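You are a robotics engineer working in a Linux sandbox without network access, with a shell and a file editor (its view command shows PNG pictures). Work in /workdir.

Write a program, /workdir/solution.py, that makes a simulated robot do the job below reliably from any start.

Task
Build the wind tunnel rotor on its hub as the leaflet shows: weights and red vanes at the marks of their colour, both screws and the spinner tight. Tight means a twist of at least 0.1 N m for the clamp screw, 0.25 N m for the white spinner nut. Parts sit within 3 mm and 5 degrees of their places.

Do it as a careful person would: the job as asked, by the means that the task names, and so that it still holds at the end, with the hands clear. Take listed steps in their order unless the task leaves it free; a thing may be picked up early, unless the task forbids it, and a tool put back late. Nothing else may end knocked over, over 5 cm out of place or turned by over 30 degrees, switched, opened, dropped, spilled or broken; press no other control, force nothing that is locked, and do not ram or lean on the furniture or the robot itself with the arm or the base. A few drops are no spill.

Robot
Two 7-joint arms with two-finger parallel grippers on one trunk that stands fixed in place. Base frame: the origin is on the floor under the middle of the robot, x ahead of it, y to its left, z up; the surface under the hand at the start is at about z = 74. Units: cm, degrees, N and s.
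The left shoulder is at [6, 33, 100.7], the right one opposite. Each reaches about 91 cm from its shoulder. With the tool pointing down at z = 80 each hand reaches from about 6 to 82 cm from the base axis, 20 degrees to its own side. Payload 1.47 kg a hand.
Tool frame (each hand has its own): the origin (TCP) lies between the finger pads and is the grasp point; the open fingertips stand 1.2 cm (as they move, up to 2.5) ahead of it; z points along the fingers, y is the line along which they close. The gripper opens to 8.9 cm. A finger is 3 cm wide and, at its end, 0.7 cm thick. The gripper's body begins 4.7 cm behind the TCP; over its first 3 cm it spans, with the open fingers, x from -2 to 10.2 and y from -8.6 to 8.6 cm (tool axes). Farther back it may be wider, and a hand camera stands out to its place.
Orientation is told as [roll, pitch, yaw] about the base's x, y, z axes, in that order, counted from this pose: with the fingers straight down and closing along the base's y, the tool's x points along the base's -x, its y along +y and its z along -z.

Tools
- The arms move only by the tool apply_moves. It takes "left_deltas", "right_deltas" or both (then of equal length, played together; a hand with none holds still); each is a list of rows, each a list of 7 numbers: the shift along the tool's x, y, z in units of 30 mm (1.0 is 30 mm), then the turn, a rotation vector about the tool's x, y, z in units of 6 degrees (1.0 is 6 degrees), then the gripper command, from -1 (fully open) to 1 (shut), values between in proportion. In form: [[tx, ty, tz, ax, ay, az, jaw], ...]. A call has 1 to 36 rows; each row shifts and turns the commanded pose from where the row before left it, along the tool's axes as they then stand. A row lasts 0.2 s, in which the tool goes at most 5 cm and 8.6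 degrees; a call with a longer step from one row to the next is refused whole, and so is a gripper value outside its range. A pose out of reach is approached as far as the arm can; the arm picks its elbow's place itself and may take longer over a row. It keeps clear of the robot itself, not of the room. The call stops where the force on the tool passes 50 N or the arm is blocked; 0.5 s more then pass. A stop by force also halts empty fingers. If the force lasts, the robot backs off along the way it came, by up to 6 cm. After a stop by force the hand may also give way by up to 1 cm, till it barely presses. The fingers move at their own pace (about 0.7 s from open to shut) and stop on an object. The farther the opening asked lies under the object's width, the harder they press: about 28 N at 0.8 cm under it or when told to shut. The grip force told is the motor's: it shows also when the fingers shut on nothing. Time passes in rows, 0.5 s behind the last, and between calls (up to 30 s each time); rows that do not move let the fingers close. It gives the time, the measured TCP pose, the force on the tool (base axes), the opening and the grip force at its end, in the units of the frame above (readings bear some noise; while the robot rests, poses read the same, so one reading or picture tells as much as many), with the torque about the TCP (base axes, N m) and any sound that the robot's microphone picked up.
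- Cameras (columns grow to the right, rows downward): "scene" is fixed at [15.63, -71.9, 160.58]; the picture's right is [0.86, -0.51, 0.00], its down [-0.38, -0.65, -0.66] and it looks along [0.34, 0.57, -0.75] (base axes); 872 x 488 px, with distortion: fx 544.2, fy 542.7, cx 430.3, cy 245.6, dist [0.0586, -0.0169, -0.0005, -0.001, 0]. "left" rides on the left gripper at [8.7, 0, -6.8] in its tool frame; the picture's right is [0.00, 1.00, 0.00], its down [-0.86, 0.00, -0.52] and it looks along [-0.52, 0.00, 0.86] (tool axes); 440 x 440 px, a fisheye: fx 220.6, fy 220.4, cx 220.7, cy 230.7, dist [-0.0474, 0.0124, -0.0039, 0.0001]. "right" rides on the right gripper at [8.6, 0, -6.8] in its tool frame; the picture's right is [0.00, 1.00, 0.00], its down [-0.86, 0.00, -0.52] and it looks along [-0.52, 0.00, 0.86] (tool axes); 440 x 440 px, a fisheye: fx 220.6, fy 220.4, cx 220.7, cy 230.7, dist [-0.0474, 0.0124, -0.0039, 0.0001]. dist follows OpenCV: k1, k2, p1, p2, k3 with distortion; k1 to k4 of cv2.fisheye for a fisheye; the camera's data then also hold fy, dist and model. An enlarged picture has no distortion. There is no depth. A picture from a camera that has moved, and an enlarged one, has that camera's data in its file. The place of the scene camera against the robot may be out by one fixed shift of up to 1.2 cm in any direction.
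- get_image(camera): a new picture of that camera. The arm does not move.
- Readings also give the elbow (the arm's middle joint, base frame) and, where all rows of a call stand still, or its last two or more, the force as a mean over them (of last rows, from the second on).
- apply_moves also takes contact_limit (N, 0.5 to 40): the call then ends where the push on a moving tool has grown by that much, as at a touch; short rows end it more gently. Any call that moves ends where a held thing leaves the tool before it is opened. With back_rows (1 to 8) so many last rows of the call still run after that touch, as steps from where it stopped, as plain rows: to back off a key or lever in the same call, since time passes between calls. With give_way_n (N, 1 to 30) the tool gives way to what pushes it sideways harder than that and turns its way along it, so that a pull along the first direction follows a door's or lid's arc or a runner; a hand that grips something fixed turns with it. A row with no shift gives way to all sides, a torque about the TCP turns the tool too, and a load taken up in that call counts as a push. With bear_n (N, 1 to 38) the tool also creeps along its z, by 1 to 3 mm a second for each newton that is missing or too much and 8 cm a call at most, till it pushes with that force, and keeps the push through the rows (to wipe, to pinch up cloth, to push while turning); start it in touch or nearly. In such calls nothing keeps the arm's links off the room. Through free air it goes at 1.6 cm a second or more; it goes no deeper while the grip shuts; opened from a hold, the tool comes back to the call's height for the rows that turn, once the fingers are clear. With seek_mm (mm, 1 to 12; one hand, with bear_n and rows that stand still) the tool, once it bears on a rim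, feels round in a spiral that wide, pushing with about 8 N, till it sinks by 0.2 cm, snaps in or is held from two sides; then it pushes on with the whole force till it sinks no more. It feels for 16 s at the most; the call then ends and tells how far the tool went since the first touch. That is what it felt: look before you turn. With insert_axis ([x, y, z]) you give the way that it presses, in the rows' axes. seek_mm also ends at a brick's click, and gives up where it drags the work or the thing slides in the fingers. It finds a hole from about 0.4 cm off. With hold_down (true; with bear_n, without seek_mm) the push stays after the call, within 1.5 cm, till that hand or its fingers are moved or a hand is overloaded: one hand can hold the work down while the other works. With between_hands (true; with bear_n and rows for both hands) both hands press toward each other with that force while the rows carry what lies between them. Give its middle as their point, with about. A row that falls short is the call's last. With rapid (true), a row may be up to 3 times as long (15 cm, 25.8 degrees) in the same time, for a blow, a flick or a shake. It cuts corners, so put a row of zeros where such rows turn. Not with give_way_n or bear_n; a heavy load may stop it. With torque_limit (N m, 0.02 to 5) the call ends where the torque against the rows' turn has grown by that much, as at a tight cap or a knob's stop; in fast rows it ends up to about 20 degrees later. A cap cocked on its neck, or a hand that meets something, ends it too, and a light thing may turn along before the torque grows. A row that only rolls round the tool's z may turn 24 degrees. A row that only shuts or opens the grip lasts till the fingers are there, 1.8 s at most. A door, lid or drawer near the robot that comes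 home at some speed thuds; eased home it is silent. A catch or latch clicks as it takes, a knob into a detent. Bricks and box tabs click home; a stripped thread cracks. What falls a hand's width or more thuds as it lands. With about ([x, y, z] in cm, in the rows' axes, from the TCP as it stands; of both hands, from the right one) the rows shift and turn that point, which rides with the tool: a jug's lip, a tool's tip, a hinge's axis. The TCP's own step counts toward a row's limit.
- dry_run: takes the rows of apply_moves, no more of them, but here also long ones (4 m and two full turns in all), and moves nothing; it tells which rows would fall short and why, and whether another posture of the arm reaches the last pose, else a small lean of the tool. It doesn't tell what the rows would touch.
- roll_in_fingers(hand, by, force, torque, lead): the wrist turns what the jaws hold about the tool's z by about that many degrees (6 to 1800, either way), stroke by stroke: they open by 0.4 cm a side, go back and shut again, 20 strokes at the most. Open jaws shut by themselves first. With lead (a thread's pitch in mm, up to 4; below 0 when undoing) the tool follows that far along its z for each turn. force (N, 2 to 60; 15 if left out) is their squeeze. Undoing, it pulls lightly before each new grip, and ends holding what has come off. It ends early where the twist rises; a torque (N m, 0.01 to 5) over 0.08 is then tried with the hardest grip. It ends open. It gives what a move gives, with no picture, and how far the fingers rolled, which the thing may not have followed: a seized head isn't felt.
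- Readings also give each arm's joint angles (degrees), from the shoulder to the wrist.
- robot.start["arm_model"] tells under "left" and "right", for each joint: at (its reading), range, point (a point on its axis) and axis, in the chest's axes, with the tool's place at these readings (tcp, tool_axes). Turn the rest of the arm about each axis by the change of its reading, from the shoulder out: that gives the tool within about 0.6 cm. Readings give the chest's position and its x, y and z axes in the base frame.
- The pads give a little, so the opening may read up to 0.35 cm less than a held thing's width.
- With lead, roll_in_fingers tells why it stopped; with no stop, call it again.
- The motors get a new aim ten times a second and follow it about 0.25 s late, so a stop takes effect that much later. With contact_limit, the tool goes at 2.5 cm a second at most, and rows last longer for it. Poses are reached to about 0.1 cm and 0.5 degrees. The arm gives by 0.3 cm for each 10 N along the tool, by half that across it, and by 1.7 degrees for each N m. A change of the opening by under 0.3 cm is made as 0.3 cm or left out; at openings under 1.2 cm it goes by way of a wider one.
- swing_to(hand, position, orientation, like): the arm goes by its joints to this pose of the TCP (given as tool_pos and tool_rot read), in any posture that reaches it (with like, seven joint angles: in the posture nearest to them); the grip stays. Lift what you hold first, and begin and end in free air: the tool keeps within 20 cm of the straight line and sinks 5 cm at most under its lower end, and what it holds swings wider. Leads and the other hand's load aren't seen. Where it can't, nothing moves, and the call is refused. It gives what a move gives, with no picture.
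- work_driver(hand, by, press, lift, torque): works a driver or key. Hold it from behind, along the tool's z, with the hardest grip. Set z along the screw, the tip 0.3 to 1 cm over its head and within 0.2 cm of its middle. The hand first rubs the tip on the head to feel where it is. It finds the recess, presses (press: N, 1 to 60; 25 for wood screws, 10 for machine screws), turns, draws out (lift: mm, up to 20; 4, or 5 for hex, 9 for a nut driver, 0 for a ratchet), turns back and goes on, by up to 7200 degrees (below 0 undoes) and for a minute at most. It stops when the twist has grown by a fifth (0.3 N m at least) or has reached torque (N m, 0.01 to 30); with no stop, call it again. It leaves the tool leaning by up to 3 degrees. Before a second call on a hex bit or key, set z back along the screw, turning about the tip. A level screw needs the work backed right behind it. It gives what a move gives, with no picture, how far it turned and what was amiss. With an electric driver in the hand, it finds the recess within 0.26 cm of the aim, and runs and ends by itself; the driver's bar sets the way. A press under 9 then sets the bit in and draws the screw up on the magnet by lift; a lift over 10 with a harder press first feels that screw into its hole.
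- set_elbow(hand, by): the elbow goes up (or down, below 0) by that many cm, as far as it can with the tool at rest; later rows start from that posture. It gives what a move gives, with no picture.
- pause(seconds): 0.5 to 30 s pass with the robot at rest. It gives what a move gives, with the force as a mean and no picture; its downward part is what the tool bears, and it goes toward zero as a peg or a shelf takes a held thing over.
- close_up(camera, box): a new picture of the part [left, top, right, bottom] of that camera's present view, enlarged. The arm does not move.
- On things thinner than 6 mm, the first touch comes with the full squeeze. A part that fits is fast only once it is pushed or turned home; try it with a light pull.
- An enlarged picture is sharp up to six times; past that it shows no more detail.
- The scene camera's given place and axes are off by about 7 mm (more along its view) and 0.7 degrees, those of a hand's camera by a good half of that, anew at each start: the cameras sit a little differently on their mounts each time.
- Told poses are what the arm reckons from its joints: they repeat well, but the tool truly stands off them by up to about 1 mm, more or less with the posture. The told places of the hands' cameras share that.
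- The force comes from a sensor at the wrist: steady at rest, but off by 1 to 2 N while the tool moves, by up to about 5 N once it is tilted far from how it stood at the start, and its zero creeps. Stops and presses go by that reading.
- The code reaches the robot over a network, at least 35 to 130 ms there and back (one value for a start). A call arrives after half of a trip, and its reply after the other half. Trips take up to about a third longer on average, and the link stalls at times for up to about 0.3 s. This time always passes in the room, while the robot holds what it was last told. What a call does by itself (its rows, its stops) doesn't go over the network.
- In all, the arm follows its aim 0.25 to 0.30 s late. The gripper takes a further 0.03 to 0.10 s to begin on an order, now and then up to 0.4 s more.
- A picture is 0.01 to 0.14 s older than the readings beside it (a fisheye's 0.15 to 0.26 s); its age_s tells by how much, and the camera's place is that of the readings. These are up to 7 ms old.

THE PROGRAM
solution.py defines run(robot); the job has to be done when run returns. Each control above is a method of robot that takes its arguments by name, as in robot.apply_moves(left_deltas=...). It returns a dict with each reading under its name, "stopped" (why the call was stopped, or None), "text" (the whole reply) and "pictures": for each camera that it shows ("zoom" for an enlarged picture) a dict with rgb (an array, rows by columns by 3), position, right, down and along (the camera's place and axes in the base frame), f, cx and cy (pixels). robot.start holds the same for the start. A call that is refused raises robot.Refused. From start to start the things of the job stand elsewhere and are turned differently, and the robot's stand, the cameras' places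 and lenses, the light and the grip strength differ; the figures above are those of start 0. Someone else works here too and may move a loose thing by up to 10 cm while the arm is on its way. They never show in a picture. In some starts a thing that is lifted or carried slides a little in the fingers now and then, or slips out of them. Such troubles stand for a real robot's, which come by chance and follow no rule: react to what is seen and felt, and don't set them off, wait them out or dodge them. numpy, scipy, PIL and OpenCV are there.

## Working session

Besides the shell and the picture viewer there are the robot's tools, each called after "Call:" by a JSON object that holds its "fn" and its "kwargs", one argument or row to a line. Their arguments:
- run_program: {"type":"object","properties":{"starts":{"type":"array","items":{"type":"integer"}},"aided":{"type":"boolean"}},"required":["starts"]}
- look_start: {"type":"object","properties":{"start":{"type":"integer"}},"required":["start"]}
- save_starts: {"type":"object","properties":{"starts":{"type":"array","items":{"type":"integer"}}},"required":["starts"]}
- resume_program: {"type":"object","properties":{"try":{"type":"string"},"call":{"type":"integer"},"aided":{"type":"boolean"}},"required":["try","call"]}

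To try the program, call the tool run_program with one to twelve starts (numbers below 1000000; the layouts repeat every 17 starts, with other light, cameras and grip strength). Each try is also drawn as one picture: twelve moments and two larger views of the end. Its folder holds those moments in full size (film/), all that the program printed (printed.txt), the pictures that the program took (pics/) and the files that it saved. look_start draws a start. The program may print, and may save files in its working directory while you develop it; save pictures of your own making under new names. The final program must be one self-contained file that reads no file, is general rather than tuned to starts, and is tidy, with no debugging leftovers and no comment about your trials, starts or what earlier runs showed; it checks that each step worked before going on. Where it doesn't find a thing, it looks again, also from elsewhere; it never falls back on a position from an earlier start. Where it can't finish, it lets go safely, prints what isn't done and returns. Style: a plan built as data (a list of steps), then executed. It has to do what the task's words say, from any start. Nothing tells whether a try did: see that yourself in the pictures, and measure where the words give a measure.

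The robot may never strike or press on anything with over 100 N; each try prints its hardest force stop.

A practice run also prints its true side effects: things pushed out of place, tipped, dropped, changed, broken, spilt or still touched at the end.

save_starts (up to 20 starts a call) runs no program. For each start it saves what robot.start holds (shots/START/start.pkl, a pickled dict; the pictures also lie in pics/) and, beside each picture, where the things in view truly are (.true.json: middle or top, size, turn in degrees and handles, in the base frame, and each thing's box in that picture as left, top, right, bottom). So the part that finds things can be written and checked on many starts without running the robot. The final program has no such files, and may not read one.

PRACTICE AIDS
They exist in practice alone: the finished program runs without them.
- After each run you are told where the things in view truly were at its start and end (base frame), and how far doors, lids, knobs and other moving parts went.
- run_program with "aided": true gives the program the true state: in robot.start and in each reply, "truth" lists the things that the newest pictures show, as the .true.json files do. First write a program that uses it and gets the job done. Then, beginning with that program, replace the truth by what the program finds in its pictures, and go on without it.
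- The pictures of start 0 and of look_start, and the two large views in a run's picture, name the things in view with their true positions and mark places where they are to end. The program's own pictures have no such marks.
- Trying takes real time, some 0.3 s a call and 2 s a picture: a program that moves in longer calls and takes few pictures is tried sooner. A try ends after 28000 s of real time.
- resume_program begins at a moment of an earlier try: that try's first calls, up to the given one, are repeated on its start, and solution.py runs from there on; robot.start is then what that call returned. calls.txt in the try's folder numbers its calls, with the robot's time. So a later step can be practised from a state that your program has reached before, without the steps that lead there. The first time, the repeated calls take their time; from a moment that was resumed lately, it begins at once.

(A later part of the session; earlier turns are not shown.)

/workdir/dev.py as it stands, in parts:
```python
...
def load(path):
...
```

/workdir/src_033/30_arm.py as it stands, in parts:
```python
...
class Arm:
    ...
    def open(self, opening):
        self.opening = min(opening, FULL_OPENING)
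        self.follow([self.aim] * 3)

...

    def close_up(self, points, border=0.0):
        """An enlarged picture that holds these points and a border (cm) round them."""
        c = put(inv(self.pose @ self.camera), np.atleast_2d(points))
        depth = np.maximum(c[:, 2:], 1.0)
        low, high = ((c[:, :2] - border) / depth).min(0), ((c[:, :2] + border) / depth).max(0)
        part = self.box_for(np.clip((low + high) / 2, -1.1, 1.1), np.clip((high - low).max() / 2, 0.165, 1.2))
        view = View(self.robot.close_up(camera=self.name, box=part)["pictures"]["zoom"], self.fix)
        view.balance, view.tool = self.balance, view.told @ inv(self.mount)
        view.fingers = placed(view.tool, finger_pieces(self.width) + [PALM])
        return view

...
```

Call:
{"fn": "run_program", "kwargs": {
  "starts": [56,57,58,59,60,61,62,63,64,65,66,67]
}}

```text
start 56: the program ran to its end; ended at 1572 s after 699 calls; force stops 5, the hardest at 62 N; side effects: rig screw1 on the floor; picture: runs/033_start56/film.png
truly, at the start (base frame, cm): brass balance weight middle [43.3, 22.0, 75.4], turned -14.0 degrees; brass balance weight middle [52.8, 15.1, 76.0], turned -60.0 degrees; blue balance weight middle [50.7, 18.7, 76.0], turned -60.0 degrees; blue balance weight middle [48.2, -1.3, 75.4], turned -54.0 degrees; steel dowel pin middle [52.2, 24.5, 76.8], turned -60.0 degrees; steel dowel pin middle [54.3, 20.9, 76.8], turned -60.0 degrees; black rotor vane middle [58.6, -39.7, 76.6], turned -90.0 degrees; black rotor vane middle [71.2, -39.5, 76.6], turned -90.0 degrees; red gauge vane middle [50.2, -39.7, 76.6], turned -90.0 degrees; black rotor vane middle [62.8, -39.6, 76.6], turned -90.0 degrees; black rotor vane middle [79.1, -37.4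, 74.9], turned 87.0 degrees; black rotor vane middle [54.4, -39.7, 76.6], turned -90.0 degrees; red gauge vane middle [71.9, -27.6, 75.1], turned -163.0 degrees; black rotor vane middle [44.9, -44.5, 75.2], turned -91.0 degrees; rotor clamp disc middle [72.5, 5.5, 75.0], turned 77.0 degrees; yellow power ring middle [75.5, 21.6, 74.9], turned 35.0 degrees
truly, at the end (base frame, cm): brass balance weight middle [63.0, -15.4, 80.4], turned -143.0 degrees; brass balance weight middle [57.9, -15.4, 80.4], turned 39.0 degrees; blue balance weight middle [57.9, -10.3, 80.4], turned -82.0 degrees; blue balance weight middle [63.0, -10.3, 80.4], turned 56.0 degrees; steel dowel pin middle [56.9, -12.9, 81.2], turned 9.0 degrees; steel dowel pin middle [64.0, -12.8, 81.2], turned -21.0 degrees; black rotor vane middle [56.1, -2.6, 80.6], turned 113.0 degrees; black rotor vane middle [56.3, -23.1, 80.6], turned -112.0 degrees; red gauge vane middle [50.3, -17.3, 80.6], turned -155.0 degrees; black rotor vane middle [64.6, -2.6, 80.6], turned 68.0 degrees; black rotor vane middle [64.8, -23.1, 80.6], turned -67.0 degrees; black rotor vane middle [50.2, -8.7, 80.6], turned 158.0 degrees; red gauge vane middle [70.7, -8.5, 80.6], turned 23.0 degrees; black rotor vane middle [70.7, -17.0, 80.6], turned -22.0 degrees; rotor clamp disc middle [60.5, -12.8, 83.0], turned -90.0 degrees; yellow power ring middle [75.5, 21.6, 74.9], turned 35.0 degrees
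fit black vane 6: the fingers closed to 0.0 cm, which is not the black vane's width
fit screw 1: the right arm met something on its way
fit screw 1: the fingers closed to 1.8 cm, which is not the screw's width
fit screw 1: the fingers closed to 0.0 cm, which is not the screw's width
free the hands: the right arm met something on its way
free the hands: the right arm met something on its way
free the hands: the right arm met something on its way
free the hands: the right arm met something on its way
Not done: fit screw 1, fit screw 2, tighten screw 1, tighten screw 2, fit yellow ring 1, fit green ring 1, start the spinner on its thread, tighten the spinner

start 57: the program ran to its end; ended at 1863 s after 757 calls; force stops 0; side effects: none; picture: runs/033_start57/film.png
truly, at the start (base frame, cm): brass balance weight middle [46.0, 22.0, 75.4], turned -128.0 degrees; brass balance weight middle [53.8, 20.3, 76.0], turned -109.0 degrees; blue balance weight middle [45.0, 9.0, 75.4], turned 21.0 degrees; blue balance weight middle [43.7, 18.0, 75.4], turned -29.0 degrees; steel dowel pin middle [47.5, 17.0, 76.2], turned -40.0 degrees; steel dowel pin middle [59.1, 23.0, 76.8], turned -109.0 degrees; black rotor vane middle [56.3, -38.8, 76.6], turned -90.0 degrees; black rotor vane middle [68.9, -38.7, 76.6], turned -90.0 degrees; red gauge vane middle [47.9, -38.8, 76.6], turned -90.0 degrees; black rotor vane middle [61.6, -27.4, 75.1], turned -144.0 degrees; black rotor vane middle [82.5, -34.8, 75.1], turned -72.0 degrees; black rotor vane middle [52.1, -38.8, 76.6], turned -90.0 degrees; red gauge vane middle [64.7, -38.7, 76.6], turned -90.0 degrees; black rotor vane middle [48.0, -26.6, 75.1], turned -6.0 degrees; rotor clamp disc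 middle [73.4, 12.5, 75.0], turned -89.0 degrees; yellow power ring middle [74.1, 32.7, 74.9], turned 126.0 degrees
truly, at the end (base frame, cm): brass balance weight middle [62.7, -13.2, 80.4], turned -148.0 degrees; blue balance weight middle [62.9, -8.2, 80.4], turned 27.0 degrees; blue balance weight middle [57.8, -8.0, 80.4], turned -49.0 degrees; steel dowel pin middle [63.9, -10.7, 81.2], turned -77.0 degrees; steel dowel pin middle [56.7, -10.5, 81.2], turned -113.0 degrees; black rotor vane middle [55.7, -20.8, 80.5], turned -114.0 degrees; black rotor vane middle [64.2, -21.1, 80.5], turned -69.0 degrees; red gauge vane middle [49.9, -14.5, 80.5], turned -159.0 degrees; black rotor vane middle [64.8, -0.5, 80.6], turned 66.0 degrees; black rotor vane middle [70.4, -15.2, 80.5], turned -24.0 degrees; black rotor vane middle [50.1, -6.1, 80.6], turned 156.0 degrees; red gauge vane middle [70.7, -6.7, 80.6], turned 21.0 degrees; black rotor vane middle [56.4, -0.2, 80.6], turned 111.0 degrees; rotor clamp disc middle [60.3, -10.7, 83.0], turned -92.0 degrees; yellow power ring middle [60.3, -10.6, 85.0], turned 88.0 degrees; green radio ring middle [60.3, -10.6, 86.5], turned -108.0 degrees
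fit black vane 6: the right forearm has no room on the way to the black vane
The rotor is built.

start 58: the program ran to its end; ended at 2024 s after 845 calls; force stops 1, the hardest at 50 N; side effects: none; picture: runs/033_start58/film.png
truly, at the start (base frame, cm): brass balance weight middle [33.0, 17.3, 75.4], turned -167.0 degrees; brass balance weight middle [29.8, 20.3, 75.4], turned 83.0 degrees; blue balance weight middle [33.8, 25.7, 75.4], turned -77.0 degrees; blue balance weight middle [32.3, 5.7, 75.4], turned -16.0 degrees; steel dowel pin middle [33.7, 22.3, 76.2], turned -159.0 degrees; steel dowel pin middle [44.7, 27.8, 76.8], turned -72.0 degrees; black rotor vane middle [58.6, -33.8, 76.6], turned -85.0 degrees; black rotor vane middle [71.5, -11.9, 75.1], turned -11.0 degrees; red gauge vane middle [38.4, -23.7, 75.1], turned 160.0 degrees; black rotor vane middle [62.8, -33.5, 76.6], turned -85.0 degrees; black rotor vane middle [80.2, -37.2, 75.1], turned -87.0 degrees; black rotor vane middle [54.4, -34.2, 76.6], turned -85.0 degrees; red gauge vane middle [67.0, -33.1, 76.6], turned -85.0 degrees; black rotor vane middle [44.6, -39.6, 75.2], turned -79.0 degrees; rotor clamp disc middle [61.1, 12.9, 75.0], turned -170.0 degrees; yellow power ring middle [65.3, 27.4, 74.9], turned -9.0 degrees
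truly, at the end (base frame, cm): brass balance weight middle [47.0, -9.2, 80.4], turned -72.0 degrees; brass balance weight middle [52.0, -8.4, 80.4], turned 55.0 degrees; blue balance weight middle [46.2, -4.2, 80.4], turned -33.0 degrees; blue balance weight middle [51.3, -3.5, 80.4], turned 111.0 degrees; steel dowel pin middle [52.6, -5.8, 81.2], turned 50.0 degrees; steel dowel pin middle [45.5, -6.9, 81.2], turned 26.0 degrees; black rotor vane middle [38.3, -3.7, 80.5], turned 167.0 degrees; black rotor vane middle [51.8, 4.4, 80.6], turned 76.0 degrees; red gauge vane middle [58.6, -0.6, 80.5], turned 31.0 degrees; black rotor vane middle [46.4, -17.1, 80.5], turned -104.0 degrees; black rotor vane middle [59.9, -9.0, 80.5], turned -14.0 degrees; black rotor vane middle [43.4, 3.2, 80.5], turned 121.0 degrees; red gauge vane middle [39.6, -12.0, 80.5], turned -149.0 degrees; black rotor vane middle [54.8, -15.9, 80.5], turned -59.0 degrees; rotor clamp disc middle [49.1, -6.3, 83.0], turned -80.0 degrees; yellow power ring middle [49.1, -6.3, 85.0], turned -39.0 degrees
fit dowel pin 2: the dowel pin slipped out of the left hand
The rotor is built.

start 59: the program ran to its end; ended at 2022 s after 921 calls; force stops 0; side effects: none; picture: runs/033_start59/film.png
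truly, at the start (base frame, cm): brass balance weight middle [44.1, 11.2, 75.4], turned -48.0 degrees; brass balance weight middle [55.9, -2.2, 76.0], turned -76.0 degrees; blue balance weight middle [38.5, -4.0, 75.4], turned 50.0 degrees; blue balance weight middle [40.9, -24.4, 75.4], turned 118.0 degrees; steel dowel pin middle [58.0, 6.9, 76.8], turned -76.0 degrees; steel dowel pin middle [59.0, 2.9, 76.8], turned -76.0 degrees; black rotor vane middle [43.9, -55.1, 76.6], turned -107.0 degrees; black rotor vane middle [56.0, -58.7, 76.6], turned -107.0 degrees; red gauge vane middle [35.2, -37.9, 75.1], turned 122.0 degrees; black rotor vane middle [47.9, -56.3, 76.6], turned -107.0 degrees; black rotor vane middle [60.4, -62.0, 76.3], turned 78.0 degrees; black rotor vane middle [39.9, -53.9, 76.6], turned -107.0 degrees; red gauge vane middle [53.2, -41.8, 75.1], turned 140.0 degrees; black rotor vane middle [31.8, -51.5, 76.6], turned -107.0 degrees; rotor clamp disc middle [82.4, 19.4, 75.0], turned -152.0 degrees; yellow power ring middle [59.4, -15.7, 74.9], turned 85.0 degrees
truly, at the end (base frame, cm): blue balance weight middle [55.6, -25.2, 80.4], turned -18.0 degrees; steel dowel pin middle [49.0, -26.3, 81.2], turned 144.0 degrees; steel dowel pin middle [56.0, -28.0, 81.2], turned -112.0 degrees; black rotor vane middle [43.5, -20.7, 80.6], turned 144.0 degrees; black rotor vane middle [54.3, -38.1, 80.6], turned -81.0 degrees; red gauge vane middle [41.6, -29.0, 80.6], turned -170.0 degrees; black rotor vane middle [59.0, -18.1, 80.6], turned 54.0 degrees; black rotor vane middle [61.6, -33.6, 80.6], turned -35.0 degrees; black rotor vane middle [50.7, -16.2, 80.6], turned 100.0 degrees; red gauge vane middle [63.5, -25.3, 80.6], turned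 9.0 degrees; black rotor vane middle [46.1, -36.1, 80.6], turned -126.0 degrees; rotor clamp disc middle [52.5, -27.1, 83.0], turned -105.0 degrees; yellow power ring middle [44.0, 0.1, 74.9], turned 176.0 degrees; green radio ring middle [75.9, -3.8, 74.7], turned -97.0 degrees; clamp screw middle [60.0, -1.2, 75.9], turned -76.0 degrees; clamp screw middle [53.0, 12.5, 74.4], turned -108.0 degrees
fit black vane 6: the black vane slipped out of the right hand
fit black vane 6: the black vane slipped out of the right hand
fit black vane 6: the black vane slipped out of the right hand
fit screw 1: the fingers closed to 0.0 cm, which is not the screw's width
free the hands: the place for the screw is not free
free the hands: the place for the screw is not free
free the hands: the place for the screw is not free
free the hands: the place for the screw is not free
Not done: fit screw 1, fit screw 2, tighten screw 1, tighten screw 2, fit yellow ring 1, fit green ring 1, start the spinner on its thread, tighten the spinner

start 60: the program ran to its end; ended at 1799 s after 730 calls; force stops 0; side effects: none; picture: runs/033_start60/film.png
truly, at the start (base frame, cm): brass balance weight middle [38.3, 26.3, 75.4], turned -175.0 degrees; brass balance weight middle [43.3, 10.6, 76.0], turned -76.0 degrees; blue balance weight middle [42.3, 14.7, 76.0], turned -76.0 degrees; blue balance weight middle [30.7, 6.4, 75.4], turned 83.0 degrees; steel dowel pin middle [31.5, 17.3, 76.2], turned -55.0 degrees; steel dowel pin middle [46.4, 15.7, 76.8], turned -76.0 degrees; black rotor vane middle [38.5, -25.3, 75.1], turned -19.0 degrees; black rotor vane middle [62.6, -39.3, 76.6], turned -80.0 degrees; red gauge vane middle [41.9, -43.0, 76.6], turned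 -80.0 degrees; black rotor vane middle [54.3, -40.7, 76.6], turned -80.0 degrees; black rotor vane middle [61.3, -22.5, 74.9], turned 128.0 degrees; black rotor vane middle [46.1, -42.2, 76.6], turned -80.0 degrees; red gauge vane middle [58.5, -40.0, 76.6], turned -80.0 degrees; black rotor vane middle [37.8, -43.7, 76.6], turned -80.0 degrees; rotor clamp disc middle [61.6, 7.4, 75.0], turned -81.0 degrees; yellow power ring middle [53.4, 28.4, 74.9], turned -108.0 degrees
truly, at the end (base frame, cm): brass balance weight middle [52.2, -13.6, 80.4], turned 156.0 degrees; brass balance weight middle [47.1, -14.1, 80.4], turned -76.0 degrees; blue balance weight middle [51.7, -8.5, 80.4], turned -76.0 degrees; blue balance weight middle [46.6, -9.1, 80.4], turned -43.0 degrees; steel dowel pin middle [45.8, -11.8, 81.2], turned 156.0 degrees; steel dowel pin middle [53.0, -10.9, 81.2], turned -107.0 degrees; black rotor vane middle [44.0, -1.7, 80.6], turned 119.0 degrees; black rotor vane middle [54.8, -21.1, 80.5], turned -61.0 degrees; red gauge vane middle [39.7, -16.7, 80.5], turned -151.0 degrees; black rotor vane middle [46.3, -22.0, 80.5], turned -106.0 degrees; black rotor vane middle [52.5, -0.7, 80.6], turned 74.0 degrees; black rotor vane middle [38.7, -8.2, 80.6], turned 164.0 degrees; red gauge vane middle [59.1, -6.0, 80.6], turned 29.0 degrees; black rotor vane middle [60.0, -14.5, 80.6], turned -16.0 degrees; rotor clamp disc middle [49.4, -11.3, 83.0], turned -83.0 degrees; yellow power ring middle [49.4, -11.3, 85.0], turned -140.0 degrees
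fit dowel pin 2: the dowel pin slipped out of the right hand
The rotor is built.

start 61: the program ran to its end; ended at 1812 s after 750 calls; force stops 0; side effects: none; picture: runs/033_start61/film.png
truly, at the start (base frame, cm): brass balance weight middle [39.7, 32.4, 75.4], turned -137.0 degrees; brass balance weight middle [37.9, 12.2, 76.0], turned -97.0 degrees; blue balance weight middle [33.6, 21.7, 74.7], turned -108.0 degrees; blue balance weight middle [33.7, 12.1, 75.4], turned -80.0 degrees; steel dowel pin middle [42.1, 39.0, 76.2], turned -151.0 degrees; steel dowel pin middle [42.6, 15.9, 76.8], turned -97.0 degrees; black rotor vane middle [45.6, -38.6, 76.6], turned -95.0 degrees; black rotor vane middle [64.7, -48.0, 75.1], turned -128.0 degrees; red gauge vane middle [37.2, -37.9, 76.6], turned -95.0 degrees; black rotor vane middle [49.8, -39.0, 76.6], turned -95.0 degrees; black rotor vane middle [58.7, -30.1, 75.1], turned 167.0 degrees; black rotor vane middle [41.4, -38.2, 76.6], turned -95.0 degrees; red gauge vane middle [54.0, -39.4, 76.6], turned -95.0 degrees; black rotor vane middle [33.1, -37.5, 76.6], turned -95.0 degrees; rotor clamp disc middle [61.4, 12.5, 75.0], turned 35.0 degrees; yellow power ring middle [46.5, 27.7, 74.9], turned 1.0 degrees
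truly, at the end (base frame, cm): brass balance weight middle [52.4, -14.9, 80.4], turned 75.0 degrees; brass balance weight middle [47.3, -14.5, 80.4], turned -103.0 degrees; blue balance weight middle [47.8, -9.4, 80.4], turned -176.0 degrees; blue balance weight middle [52.8, -9.8, 80.4], turned 119.0 degrees; steel dowel pin middle [46.5, -11.8, 81.3], turned 151.0 degrees; steel dowel pin middle [53.7, -12.4, 81.2], turned -133.0 degrees; black rotor vane middle [46.7, -1.5, 80.5], turned 108.0 degrees; black rotor vane middle [59.9, -17.2, 80.5], turned -28.0 degrees; red gauge vane middle [39.5, -15.4, 80.6], turned -163.0 degrees; black rotor vane middle [45.0, -21.9, 80.5], turned -117.0 degrees; black rotor vane middle [55.2, -2.2, 80.6], turned 63.0 degrees; black rotor vane middle [40.3, -6.9, 80.5], turned 152.0 degrees; red gauge vane middle [60.7, -8.8, 80.5], turned 17.0 degrees; black rotor vane middle [53.4, -22.7, 80.5], turned -72.0 degrees; rotor clamp disc middle [50.1, -12.1, 83.0], turned -95.0 degrees; yellow power ring middle [50.1, -12.1, 85.0], turned -146.0 degrees
fit green ring 1: the fingers met something on their way to the green ring
The rotor is built.

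start 62: the program ran to its end; ended at 1798 s after 756 calls; force stops 0; side effects: none; picture: runs/033_start62/film.png
truly, at the start (base frame, cm): brass balance weight middle [30.1, 22.7, 75.4], turned 53.0 degrees; brass balance weight middle [35.1, 22.8, 76.0], turned -96.0 degrees; blue balance weight middle [35.5, 26.9, 76.0], turned -96.0 degrees; blue balance weight middle [35.4, 12.1, 75.4], turned -84.0 degrees; steel dowel pin middle [48.6, 43.1, 76.2], turned -174.0 degrees; steel dowel pin middle [39.7, 26.5, 76.8], turned -96.0 degrees; black rotor vane middle [39.8, -33.0, 76.6], turned -98.0 degrees; black rotor vane middle [52.3, -34.7, 76.6], turned -98.0 degrees; red gauge vane middle [31.5, -31.9, 76.6], turned -98.0 degrees; black rotor vane middle [44.0, -33.6, 76.6], turned -98.0 degrees; black rotor vane middle [67.7, -18.9, 75.1], turned 51.0 degrees; black rotor vane middle [35.7, -32.5, 76.6], turned -98.0 degrees; red gauge vane middle [49.2, -21.7, 75.1], turned -155.0 degrees; black rotor vane middle [27.3, -31.3, 76.6], turned -98.0 degrees; rotor clamp disc middle [71.8, 31.5, 75.0], turned -176.0 degrees; yellow power ring middle [51.8, 13.8, 74.9], turned -39.0 degrees
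truly, at the end (base frame, cm): brass balance weight middle [49.2, -8.7, 80.4], turned 24.0 degrees; brass balance weight middle [44.2, -8.2, 80.4], turned 92.0 degrees; blue balance weight middle [44.6, -3.1, 80.4], turned -119.0 degrees; blue balance weight middle [49.7, -3.6, 80.4], turned -79.0 degrees; steel dowel pin middle [43.3, -5.6, 81.2], turned 125.0 degrees; steel dowel pin middle [50.5, -6.3, 81.2], turned -148.0 degrees; black rotor vane middle [43.7, 4.7, 80.5], turned 107.0 degrees; black rotor vane middle [50.2, -16.5, 80.6], turned -73.0 degrees; red gauge vane middle [36.3, -9.2, 80.6], turned -163.0 degrees; black rotor vane middle [41.7, -15.7, 80.5], turned -118.0 degrees; black rotor vane middle [52.1, 3.9, 80.5], turned 62.0 degrees; black rotor vane middle [37.1, -0.7, 80.5], turned 152.0 degrees; red gauge vane middle [57.6, -2.7, 80.6], turned 17.0 degrees; black rotor vane middle [56.7, -11.2, 80.5], turned -29.0 degrees; rotor clamp disc middle [46.9, -5.9, 83.0], turned -96.0 degrees; yellow power ring middle [47.0, -5.9, 85.0], turned -65.0 degrees
fit dowel pin 2: the fingers closed to 0.0 cm, which is not the dowel pin's width
start the spinner on its thread: the spinner has not caught its thread
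The rotor is built.

start 63: the program ran to its end; ended at 1796 s after 726 calls; force stops 0; side effects: none; picture: runs/033_start63/film.png
truly, at the start (base frame, cm): brass balance weight middle [59.5, 21.7, 75.4], turned 122.0 degrees; brass balance weight middle [46.4, -8.3, 75.4], turned 15.0 degrees; blue balance weight middle [40.7, 11.9, 75.4], turned -152.0 degrees; blue balance weight middle [40.4, -0.8, 75.4], turned -53.0 degrees; steel dowel pin middle [58.8, 1.1, 76.2], turned -43.0 degrees; steel dowel pin middle [52.0, 9.3, 76.8], turned 172.0 degrees; black rotor vane middle [42.6, -55.8, 76.6], turned -93.0 degrees; black rotor vane middle [55.2, -56.5, 76.6], turned -93.0 degrees; red gauge vane middle [34.2, -55.4, 76.6], turned -93.0 degrees; black rotor vane middle [35.1, -37.0, 75.1], turned 142.0 degrees; black rotor vane middle [65.3, -63.0, 75.1], turned -108.0 degrees; black rotor vane middle [38.4, -55.6, 76.6], turned -93.0 degrees; red gauge vane middle [51.0, -56.3, 76.6], turned -93.0 degrees; black rotor vane middle [30.0, -55.1, 76.6], turned -93.0 degrees; rotor clamp disc middle [69.4, -12.3, 75.0], turned 1.0 degrees; yellow power ring middle [39.6, -16.5, 74.9], turned -175.0 degrees
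truly, at the end (base frame, cm): brass balance weight middle [54.0, -30.9, 80.4], turned 147.0 degrees; brass balance weight middle [49.0, -29.8, 80.4], turned 116.0 degrees; blue balance weight middle [50.1, -24.8, 80.4], turned 64.0 degrees; blue balance weight middle [55.1, -25.9, 80.4], turned 144.0 degrees; steel dowel pin middle [55.6, -28.6, 81.2], turned -180.0 degrees; steel dowel pin middle [48.5, -27.1, 81.2], turned 130.0 degrees; black rotor vane middle [50.0, -16.9, 80.5], turned 101.0 degrees; black rotor vane middle [45.8, -37.0, 80.5], turned -124.0 degrees; red gauge vane middle [41.1, -29.9, 80.6], turned -169.0 degrees; black rotor vane middle [58.3, -18.7, 80.5], turned 56.0 degrees; black rotor vane middle [61.2, -34.1, 80.5], turned -34.0 degrees; black rotor vane middle [42.9, -21.6, 80.6], turned 145.0 degrees; red gauge vane middle [62.9, -25.8, 80.5], turned 11.0 degrees; black rotor vane middle [54.1, -38.7, 80.6], turned -79.0 degrees; rotor clamp disc middle [52.0, -27.9, 83.0], turned 78.0 degrees; yellow power ring middle [52.1, -27.8, 85.0], turned 50.0 degrees
The rotor is built.

start 64: the program ran to its end; ended at 1856 s after 762 calls; force stops 0; side effects: none; picture: runs/033_start64/film.png
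truly, at the start (base frame, cm): brass balance weight middle [40.1, 37.3, 75.4], turned -8.0 degrees; brass balance weight middle [39.0, 15.9, 76.0], turned -79.0 degrees; blue balance weight middle [33.0, 22.2, 75.4], turned 111.0 degrees; blue balance weight middle [34.6, 4.8, 75.4], turned -165.0 degrees; steel dowel pin middle [31.8, 28.0, 76.2], turned 165.0 degrees; steel dowel pin middle [42.3, 20.8, 76.8], turned -79.0 degrees; black rotor vane middle [59.2, -35.8, 76.6], turned -80.0 degrees; black rotor vane middle [71.6, -33.5, 76.6], turned -80.0 degrees; red gauge vane middle [50.9, -37.3, 76.6], turned -80.0 degrees; black rotor vane middle [63.3, -35.0, 76.6], turned -80.0 degrees; black rotor vane middle [89.7, -30.2, 75.1], turned 16.0 degrees; black rotor vane middle [55.0, -36.5, 76.6], turned -80.0 degrees; red gauge vane middle [75.0, -17.9, 75.1], turned -72.0 degrees; black rotor vane middle [49.6, -24.1, 75.1], turned -32.0 degrees; rotor clamp disc middle [63.2, 14.1, 75.0], turned 77.0 degrees; yellow power ring middle [51.7, 31.8, 74.9], turned -10.0 degrees
truly, at the end (base frame, cm): brass balance weight middle [59.4, -11.1, 80.4], turned 98.0 degrees; brass balance weight middle [54.4, -12.0, 80.4], turned -71.0 degrees; blue balance weight middle [53.5, -6.9, 80.4], turned 82.0 degrees; blue balance weight middle [58.5, -6.0, 80.4], turned -30.0 degrees; steel dowel pin middle [52.9, -9.7, 81.2], turned 122.0 degrees; steel dowel pin middle [60.0, -8.4, 81.2], turned 139.0 degrees; black rotor vane middle [50.5, 0.3, 80.5], turned 123.0 degrees; black rotor vane middle [62.5, -18.4, 80.5], turned -57.0 degrees; red gauge vane middle [47.1, -15.0, 80.6], turned -147.0 degrees; black rotor vane middle [54.1, -19.9, 80.5], turned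 -102.0 degrees; black rotor vane middle [67.3, -11.3, 80.5], turned -12.0 degrees; black rotor vane middle [45.6, -6.7, 80.5], turned 168.0 degrees; red gauge vane middle [65.8, -3.1, 80.6], turned 32.0 degrees; black rotor vane middle [58.8, 1.8, 80.5], turned 77.0 degrees; rotor clamp disc middle [56.4, -9.0, 83.0], turned -80.0 degrees; yellow power ring middle [56.4, -9.1, 85.0], turned 66.0 degrees
The rotor is built.

start 65: the program ran to its end; ended at 2362 s after 1001 calls; force stops 0; side effects: none; picture: runs/033_start65/film.png
truly, at the start (base frame, cm): brass balance weight middle [41.5, 24.3, 75.4], turned 15.0 degrees; brass balance weight middle [39.0, 1.0, 75.4], turned 40.0 degrees; blue balance weight middle [40.1, 19.8, 75.4], turned 17.0 degrees; blue balance weight middle [40.2, -3.6, 75.4], turned -86.0 degrees; steel dowel pin middle [48.3, 21.2, 76.2], turned 144.0 degrees; steel dowel pin middle [46.6, 14.0, 76.8], turned -105.0 degrees; black rotor vane middle [37.2, -45.7, 76.6], turned -107.0 degrees; black rotor vane middle [64.5, -29.7, 75.1], turned 93.0 degrees; red gauge vane middle [29.1, -43.2, 76.6], turned -107.0 degrees; black rotor vane middle [41.2, -46.9, 76.6], turned -107.0 degrees; black rotor vane middle [71.1, -50.7, 75.1], turned -58.0 degrees; black rotor vane middle [33.1, -44.4, 76.6], turned -107.0 degrees; red gauge vane middle [45.2, -48.1, 76.6], turned -107.0 degrees; black rotor vane middle [40.5, -28.3, 75.1], turned -27.0 degrees; rotor clamp disc middle [66.7, 19.6, 75.0], turned -69.0 degrees; yellow power ring middle [60.8, 1.1, 74.9], turned -80.0 degrees
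truly, at the end (base frame, cm): brass balance weight middle [50.4, -22.3, 80.4], turned -142.0 degrees; brass balance weight middle [45.5, -21.0, 80.4], turned 153.0 degrees; blue balance weight middle [46.8, -16.0, 80.4], turned -138.0 degrees; blue balance weight middle [51.7, -17.4, 80.4], turned 17.0 degrees; steel dowel pin middle [45.1, -18.2, 81.2], turned 92.0 degrees; steel dowel pin middle [52.1, -20.1, 81.2], turned 97.0 degrees; black rotor vane middle [41.9, -28.0, 80.5], turned -127.0 degrees; black rotor vane middle [47.1, -8.2, 80.6], turned 98.0 degrees; red gauge vane middle [37.6, -20.8, 80.5], turned -171.0 degrees; black rotor vane middle [50.1, -30.1, 80.5], turned -82.0 degrees; black rotor vane middle [57.5, -25.9, 80.5], turned -37.0 degrees; black rotor vane middle [39.8, -12.5, 80.5], turned 143.0 degrees; red gauge vane middle [59.6, -17.6, 80.6], turned 8.0 degrees; black rotor vane middle [55.3, -10.3, 80.5], turned 53.0 degrees; rotor clamp disc middle [48.6, -19.2, 83.0], turned -105.0 degrees; yellow power ring middle [48.6, -19.2, 85.0], turned -105.0 degrees
fit screw 1: the screw slipped out of the right hand
fit screw 1: the screw is not where it was
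The rotor is built.

start 66: the program ran to its end; ended at 1760 s after 712 calls; force stops 0; side effects: none; picture: runs/033_start66/film.png
truly, at the start (base frame, cm): brass balance weight middle [39.4, 29.5, 75.4], turned 163.0 degrees; brass balance weight middle [45.0, 3.8, 75.4], turned 99.0 degrees; blue balance weight middle [40.6, 18.7, 76.0], turned -74.0 degrees; blue balance weight middle [42.9, 10.6, 76.0], turned -74.0 degrees; steel dowel pin middle [40.7, 33.2, 76.2], turned -12.0 degrees; steel dowel pin middle [44.6, 19.8, 76.8], turned -74.0 degrees; black rotor vane middle [49.1, -24.0, 75.1], turned 99.0 degrees; black rotor vane middle [70.0, -36.3, 76.6], turned -81.0 degrees; red gauge vane middle [49.3, -39.7, 76.6], turned -81.0 degrees; black rotor vane middle [71.2, -14.6, 75.1], turned 21.0 degrees; black rotor vane middle [76.8, -25.3, 75.1], turned 98.0 degrees; black rotor vane middle [53.4, -39.0, 76.6], turned -81.0 degrees; red gauge vane middle [65.9, -37.0, 76.6], turned -81.0 degrees; black rotor vane middle [45.2, -40.4, 76.6], turned -81.0 degrees; rotor clamp disc middle [59.6, 16.9, 75.0], turned 89.0 degrees; yellow power ring middle [49.5, 32.2, 74.9], turned -68.0 degrees
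truly, at the end (base frame, cm): brass balance weight middle [59.9, -10.2, 80.4], turned -153.0 degrees; brass balance weight middle [54.8, -10.8, 80.4], turned 115.0 degrees; blue balance weight middle [54.2, -5.8, 80.4], turned 165.0 degrees; blue balance weight middle [59.3, -5.2, 80.4], turned 44.0 degrees; steel dowel pin middle [53.5, -8.5, 81.2], turned -60.0 degrees; steel dowel pin middle [60.6, -7.6, 81.2], turned 151.0 degrees; black rotor vane middle [51.6, 1.6, 80.6], turned 119.0 degrees; black rotor vane middle [62.5, -17.7, 80.6], turned -60.0 degrees; red gauge vane middle [47.3, -13.4, 80.6], turned -151.0 degrees; black rotor vane middle [60.0, 2.6, 80.6], turned 74.0 degrees; black rotor vane middle [46.4, -5.0, 80.5], turned 164.0 degrees; black rotor vane middle [54.0, -18.7, 80.5], turned -106.0 degrees; red gauge vane middle [66.7, -2.6, 80.6], turned 29.0 degrees; black rotor vane middle [67.7, -11.0, 80.5], turned -16.0 degrees; rotor clamp disc middle [57.1, -8.0, 83.0], turned 96.0 degrees; yellow power ring middle [57.1, -8.0, 85.0], turned 146.0 degrees
The rotor is built.

start 67: the program ran to its end; ended at 2077 s after 824 calls; force stops 0; side effects: none; picture: runs/033_start67/film.png
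truly, at the start (base frame, cm): brass balance weight middle [29.9, 32.9, 75.4], turned 117.0 degrees; brass balance weight middle [30.9, 22.5, 75.4], turned 152.0 degrees; blue balance weight middle [29.9, 27.3, 75.4], turned -134.0 degrees; blue balance weight middle [37.4, 8.4, 75.4], turned -46.0 degrees; steel dowel pin middle [40.5, 31.6, 76.8], turned -90.0 degrees; steel dowel pin middle [40.5, 27.4, 76.8], turned -90.0 degrees; black rotor vane middle [50.0, -30.1, 76.6], turned -84.0 degrees; black rotor vane middle [69.7, -31.2, 75.2], turned 2.0 degrees; red gauge vane middle [41.7, -31.1, 76.6], turned -84.0 degrees; black rotor vane middle [54.2, -29.7, 76.6], turned -84.0 degrees; black rotor vane middle [67.9, -12.3, 75.1], turned 16.0 degrees; black rotor vane middle [39.8, -12.9, 75.1], turned 164.0 degrees; red gauge vane middle [58.4, -29.2, 76.6], turned -84.0 degrees; black rotor vane middle [42.2, -19.1, 75.1], turned -16.0 degrees; rotor clamp disc middle [57.8, 19.7, 75.0], turned 139.0 degrees; yellow power ring middle [41.9, 48.1, 74.9], turned -148.0 degrees
truly, at the end (base frame, cm): brass balance weight middle [53.4, -4.3, 80.4], turned 87.0 degrees; brass balance weight middle [48.3, -4.6, 80.4], turned -13.0 degrees; blue balance weight middle [48.0, 0.5, 80.4], turned 81.0 degrees; blue balance weight middle [53.0, 0.7, 80.4], turned 67.0 degrees; steel dowel pin middle [47.1, -2.1, 81.2], turned -20.0 degrees; steel dowel pin middle [54.3, -1.8, 81.2], turned -124.0 degrees; black rotor vane middle [47.0, -12.4, 80.6], turned -109.0 degrees; black rotor vane middle [61.1, -5.6, 80.5], turned -19.0 degrees; red gauge vane middle [40.7, -6.8, 80.6], turned -154.0 degrees; black rotor vane middle [55.5, -11.9, 80.6], turned -64.0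 degrees; black rotor vane middle [40.2, 1.7, 80.6], turned 161.0 degrees; black rotor vane middle [54.2, 8.6, 80.6], turned 72.0 degrees; red gauge vane middle [60.6, 2.9, 80.6], turned 26.0 degrees; black rotor vane middle [45.8, 8.1, 80.6], turned 116.0 degrees; rotor clamp disc middle [50.6, -2.0, 83.0], turned 92.0 degrees; yellow power ring middle [50.7, -2.0, 85.0], turned 146.0 degrees
fit screw 1: the fingers closed to 1.8 cm, which is not the screw's width
The rotor is built.
```

```bash
cd /workdir; grep -c . o1.txt; grep -c " ok " o1.txt; grep -A4 FAIL o1.txt | cut -c1-170; grep -A12 Traceback o1.txt | tail -20; for s in 56 59; do ls runs/033_start$s/pics | grep png | tail -2; tail -95 runs/033_start$s/calls.txt | awk '{printf "%s%s ", $1, substr($4,1,1)}'; echo; done; cat runs/033_start56/pics/$(ls runs/033_start56/pics | grep json | tail -1) | head -c 700
```

```text
77
50
9:11 FAIL fit black vane 6 78s calls 455 rows 4641 swings 8 aside 0 forearm 5.0 high [ 6. 11.] 
    black vane 6: there is no way to bring the black vane to its place x10
10:11 ok 66s calls 378 rows 4395 swings 18 aside 0 forearm 4.6 high [ 7. 13.] 
    black vane 1: no clear way -0.58 x1
11:11 ok 63s calls 350 rows 4166 swings 15 aside 0 forearm 5.0 high [ 6. 13.]
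--
13:11 FAIL fit black vane 6 84s calls 451 rows 3907 swings 11 aside 0 forearm 5.0 high [ 5. 13.] 
    black vane 6: there is no way to bring the black vane to its place x10
14:11 ok 85s calls 385 rows 4440 swings 13 aside 1 forearm 3.7 high [ 6. 12.]
15:11 ok 66s calls 364 rows 4117 swings 14 aside 0 forearm 5.0 high [ 6. 13.]
16:11 ok 75s calls 421 rows 4814 swings 18 aside 3 forearm 5.0 high [ 6. 12.]
--
2:12 FAIL tighten screw 1 278s calls 558 rows 6012 swings 10 aside 2 forearm 5.0 high [ 6. 12.] 
    ten screw 1: there is no way to bring the driver to its place x10
5:12 ok 84s calls 405 rows 4529 swings 14 aside 3 forearm 0.6 high [ 7. 15.]
6:12 ok 95s calls 415 rows 4816 swings 19 aside 2 forearm 3.2 high [ 6. 11.]
8:12 ok 120s calls 388 rows 4419 swings 13 aside 1 forearm 4.5 high [ 7. 13.]
--
2:13 FAIL tighten screw 2 236s calls 590 rows 6400 swings 17 aside 3 forearm 1.5 high [ 6. 12.] 
    ten screw 2: there is no way to bring the driver to its place x10
5:13 ok 65s calls 407 rows 4771 swings 19 aside 1 forearm 0.5 high [ 6. 13.] 
    the driver back: HIT short [ 70.536 -54.835 103.381] x1
6:13 ok 63s calls 386 rows 4440 swings 12 aside 1 forearm 3.8 high [ 7. 13.] 
--
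13:13 FAIL fit black vane 6 39s calls 260 rows 2916 swings 11 aside 1 forearm 1.2 high [ 6. 12.] 
    brass weight 1: no clear way -0.06 x1 
    black vane 6: no clear way -2.06 x1 
    black vane 6: there is no clear way for the left arm x5 
    black vane 6: no clear way -2.02 x1 
735_zoom.png
736_zoom.png
605a 606c 607a 608c 609a 610c 611a 612a 613a 614a 615c 616c 617a 618a 619a 620a 621a 622a 623a 624a 625a 626a 627a 628a 629c 630a 631a 632c 633a 634a 635c 636a 637s 638a 639c 640a 641c 642a 643a 644a 645a 646c 647c 648a 649a 650a 651a 652a 653a 654a 655a 656a 657a 658a 659a 660a 661c 662a 663a 664c 665a 666a 667c 668a 669c 670a 671c 672a 673a 674a 675a 676c 677c 678a 679a 680a 681a 682a 683a 684a 685a 686a 687a 688a 689a 690a 691a 692a 693a 694a 695a 696a 697a 698a 699a 
964_zoom.png
965_zoom.png
827c 828a 829a 830a 831a 832c 833c 834a 835a 836a 837a 838a 839s 840a 841c 842a 843a 844a 845a 846a 847a 848a 849a 850a 851a 852a 853c 854a 855a 856c 857a 858a 859c 860a 861c 862a 863c 864a 865a 866a 867a 868c 869a 870a 871a 872a 873a 874a 875a 876a 877a 878a 879a 880a 881a 882a 883c 884a 885a 886c 887a 888a 889c 890a 891s 892a 893c 894a 895c 896a 897a 898a 899a 900c 901c 902a 903a 904a 905a 906a 907a 908a 909a 910a 911a 912a 913a 914a 915a 916a 917a 918a 919a 920a 921a 
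{"position": [43.86, -11.84, 85.24], "right": [-1.0, -0.0009, -0.0034], "down": [-0.0035, 0.0253, 0.9997], "along": [-0.0008, 0.9997, -0.0253], "f": 1339.6, "cx": 221.1, "cy": -160.8, "age_s": 0.222}
```

View /workdir/runs/033_start56/film.png

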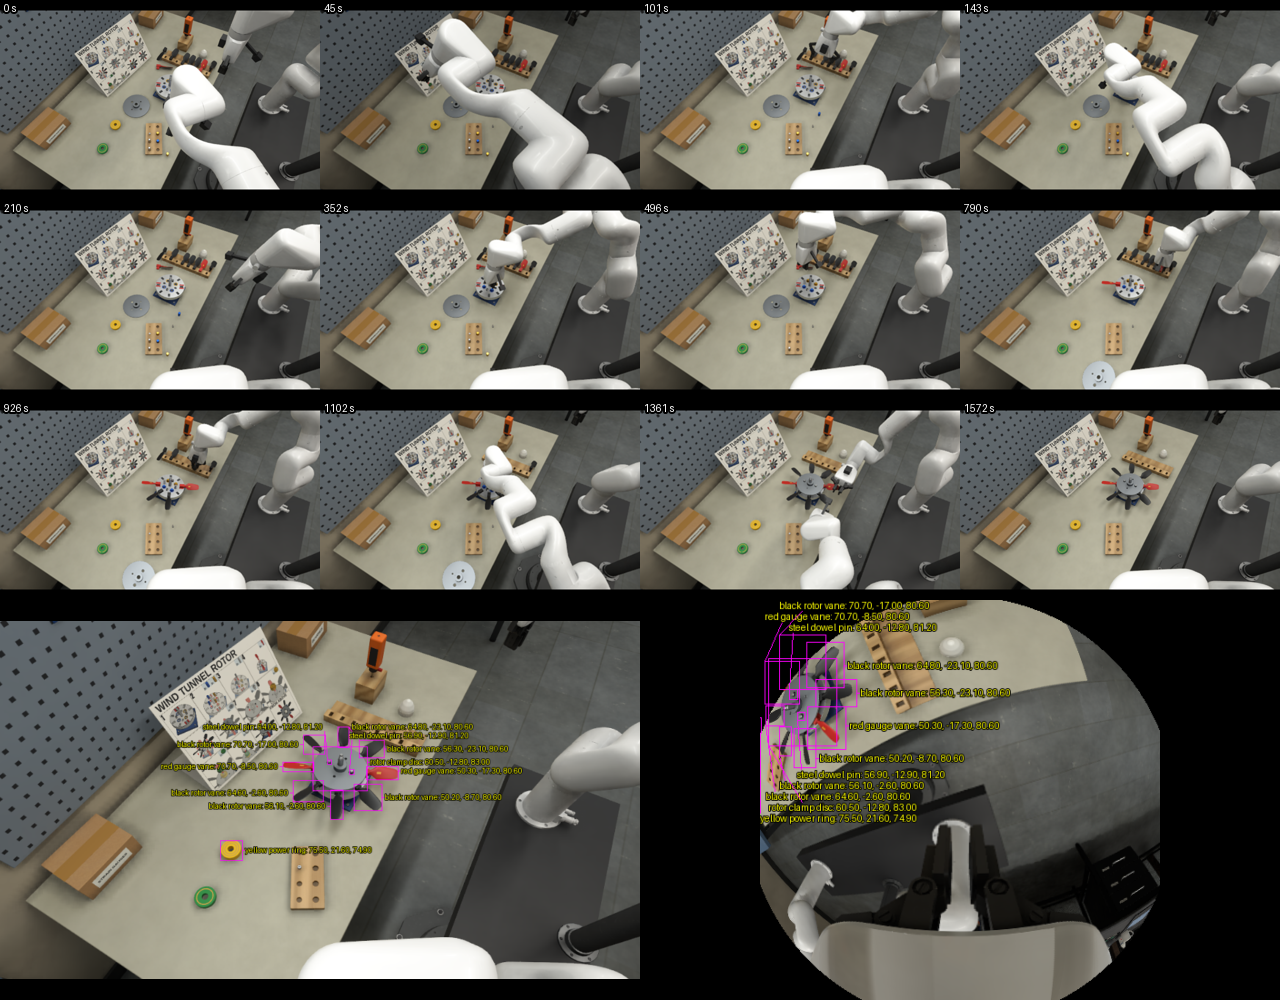

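```bash
cd /workdir && cat > zp.py <<'E'
# zp.py RUN from_call to_call [cols] [size]: the zoom pictures of a stripped run
import sys,glob,json,cv2,numpy as np
run,a,b=sys.argv[1],int(sys.argv[2]),int(sys.argv[3]); cols=int(sys.argv[4]) if len(sys.argv)>4 else 6; S=int(sys.argv[5]) if len(sys.argv)>5 else 210
calls=[int(l.split()[0]) for l in open(f'runs/{run}/calls.txt') if 'close_up' in l]
fs=sorted(glob.glob(f'runs/{run}/pics/*_zoom.png'),key=lambda f:int(f.split('/')[-1].split('_')[0])); print(len(calls),len(fs))
ims=[]
for c,f in zip(calls[-len(fs):],fs):
    if a<=c<=b:
        j=json.load(open(f[:-3]+'json')); im=cv2.resize(cv2.imread(f),(S,S),interpolation=cv2.INTER_AREA)
        cv2.putText(im,f"{c} "+' '.join('%.0f'%x for x in j['position']),(2,12),0,.42,(255,0,255),1); ims.append(im)
while len(ims)%cols: ims.append(ims[0]*0)
cv2.imwrite('v/a.png',np.vstack([np.hstack(ims[i:i+cols]) for i in range(0,len(ims),cols)]))
E
python3 zp.py 033_start56 575 699; sed -n '570,700p' runs/033_start56/calls.txt | awk '{printf "%s%s:%.1f ", $1, substr($4,1,1), $2-p; p=$2}'
```

```text
144 144
570c:1238.5 571a:2.1 572a:0.8 573c:0.1 574a:6.6 575a:0.8 576c:0.1 577a:10.7 578c:0.0 579a:4.3 580c:0.1 581a:1.7 582a:1.6 583a:8.7 584a:1.2 585c:0.1 586a:1.1 587a:1.2 588a:2.7 589a:9.5 590a:1.3 591a:1.4 592a:1.8 593a:6.4 594a:5.9 595a:3.0 596a:1.7 597a:4.5 598a:4.7 599a:0.8 600c:0.1 601a:1.7 602a:0.8 603c:0.1 604a:4.1 605a:0.8 606c:0.1 607a:6.4 608c:0.1 609a:4.2 610c:0.1 611a:1.7 612a:1.7 613a:7.6 614a:3.9 615c:0.0 616c:0.1 617a:4.3 618a:0.8 619a:1.7 620a:1.6 621a:4.0 622a:2.4 623a:3.3 624a:1.4 625a:1.6 626a:5.2 627a:5.1 628a:0.8 629c:0.1 630a:1.5 631a:0.8 632c:0.1 633a:7.2 634a:0.9 635c:0.1 636a:7.0 637s:3.6 638a:5.1 639c:0.0 640a:4.0 641c:0.1 642a:1.5 643a:1.6 644a:4.0 645a:4.4 646c:0.1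 647c:0.1 648a:4.6 649a:6.0 650a:1.5 651a:1.8 652a:1.6 653a:4.9 654a:2.6 655a:3.4 656a:1.4 657a:1.7 658a:5.1 659a:5.1 660a:0.8 661c:0.1 662a:1.7 663a:0.8 664c:0.1 665a:5.8 666a:0.8 667c:0.1 668a:3.9 669c:0.1 670a:4.3 671c:0.1 672a:1.6 673a:1.7 674a:7.1 675a:4.1 676c:0.0 677c:0.1 678a:4.2 679a:1.9 680a:1.8 681a:1.6 682a:4.6 683a:8.2 684a:8.3 685a:0.9 686a:1.3 687a:8.1 688a:7.9 689a:0.8 690a:1.6 691a:2.3 692a:0.8 693a:1.7 694a:2.1 695a:0.8 696a:1.2 697a:1.4 698a:1.8 699a:4.6 
```

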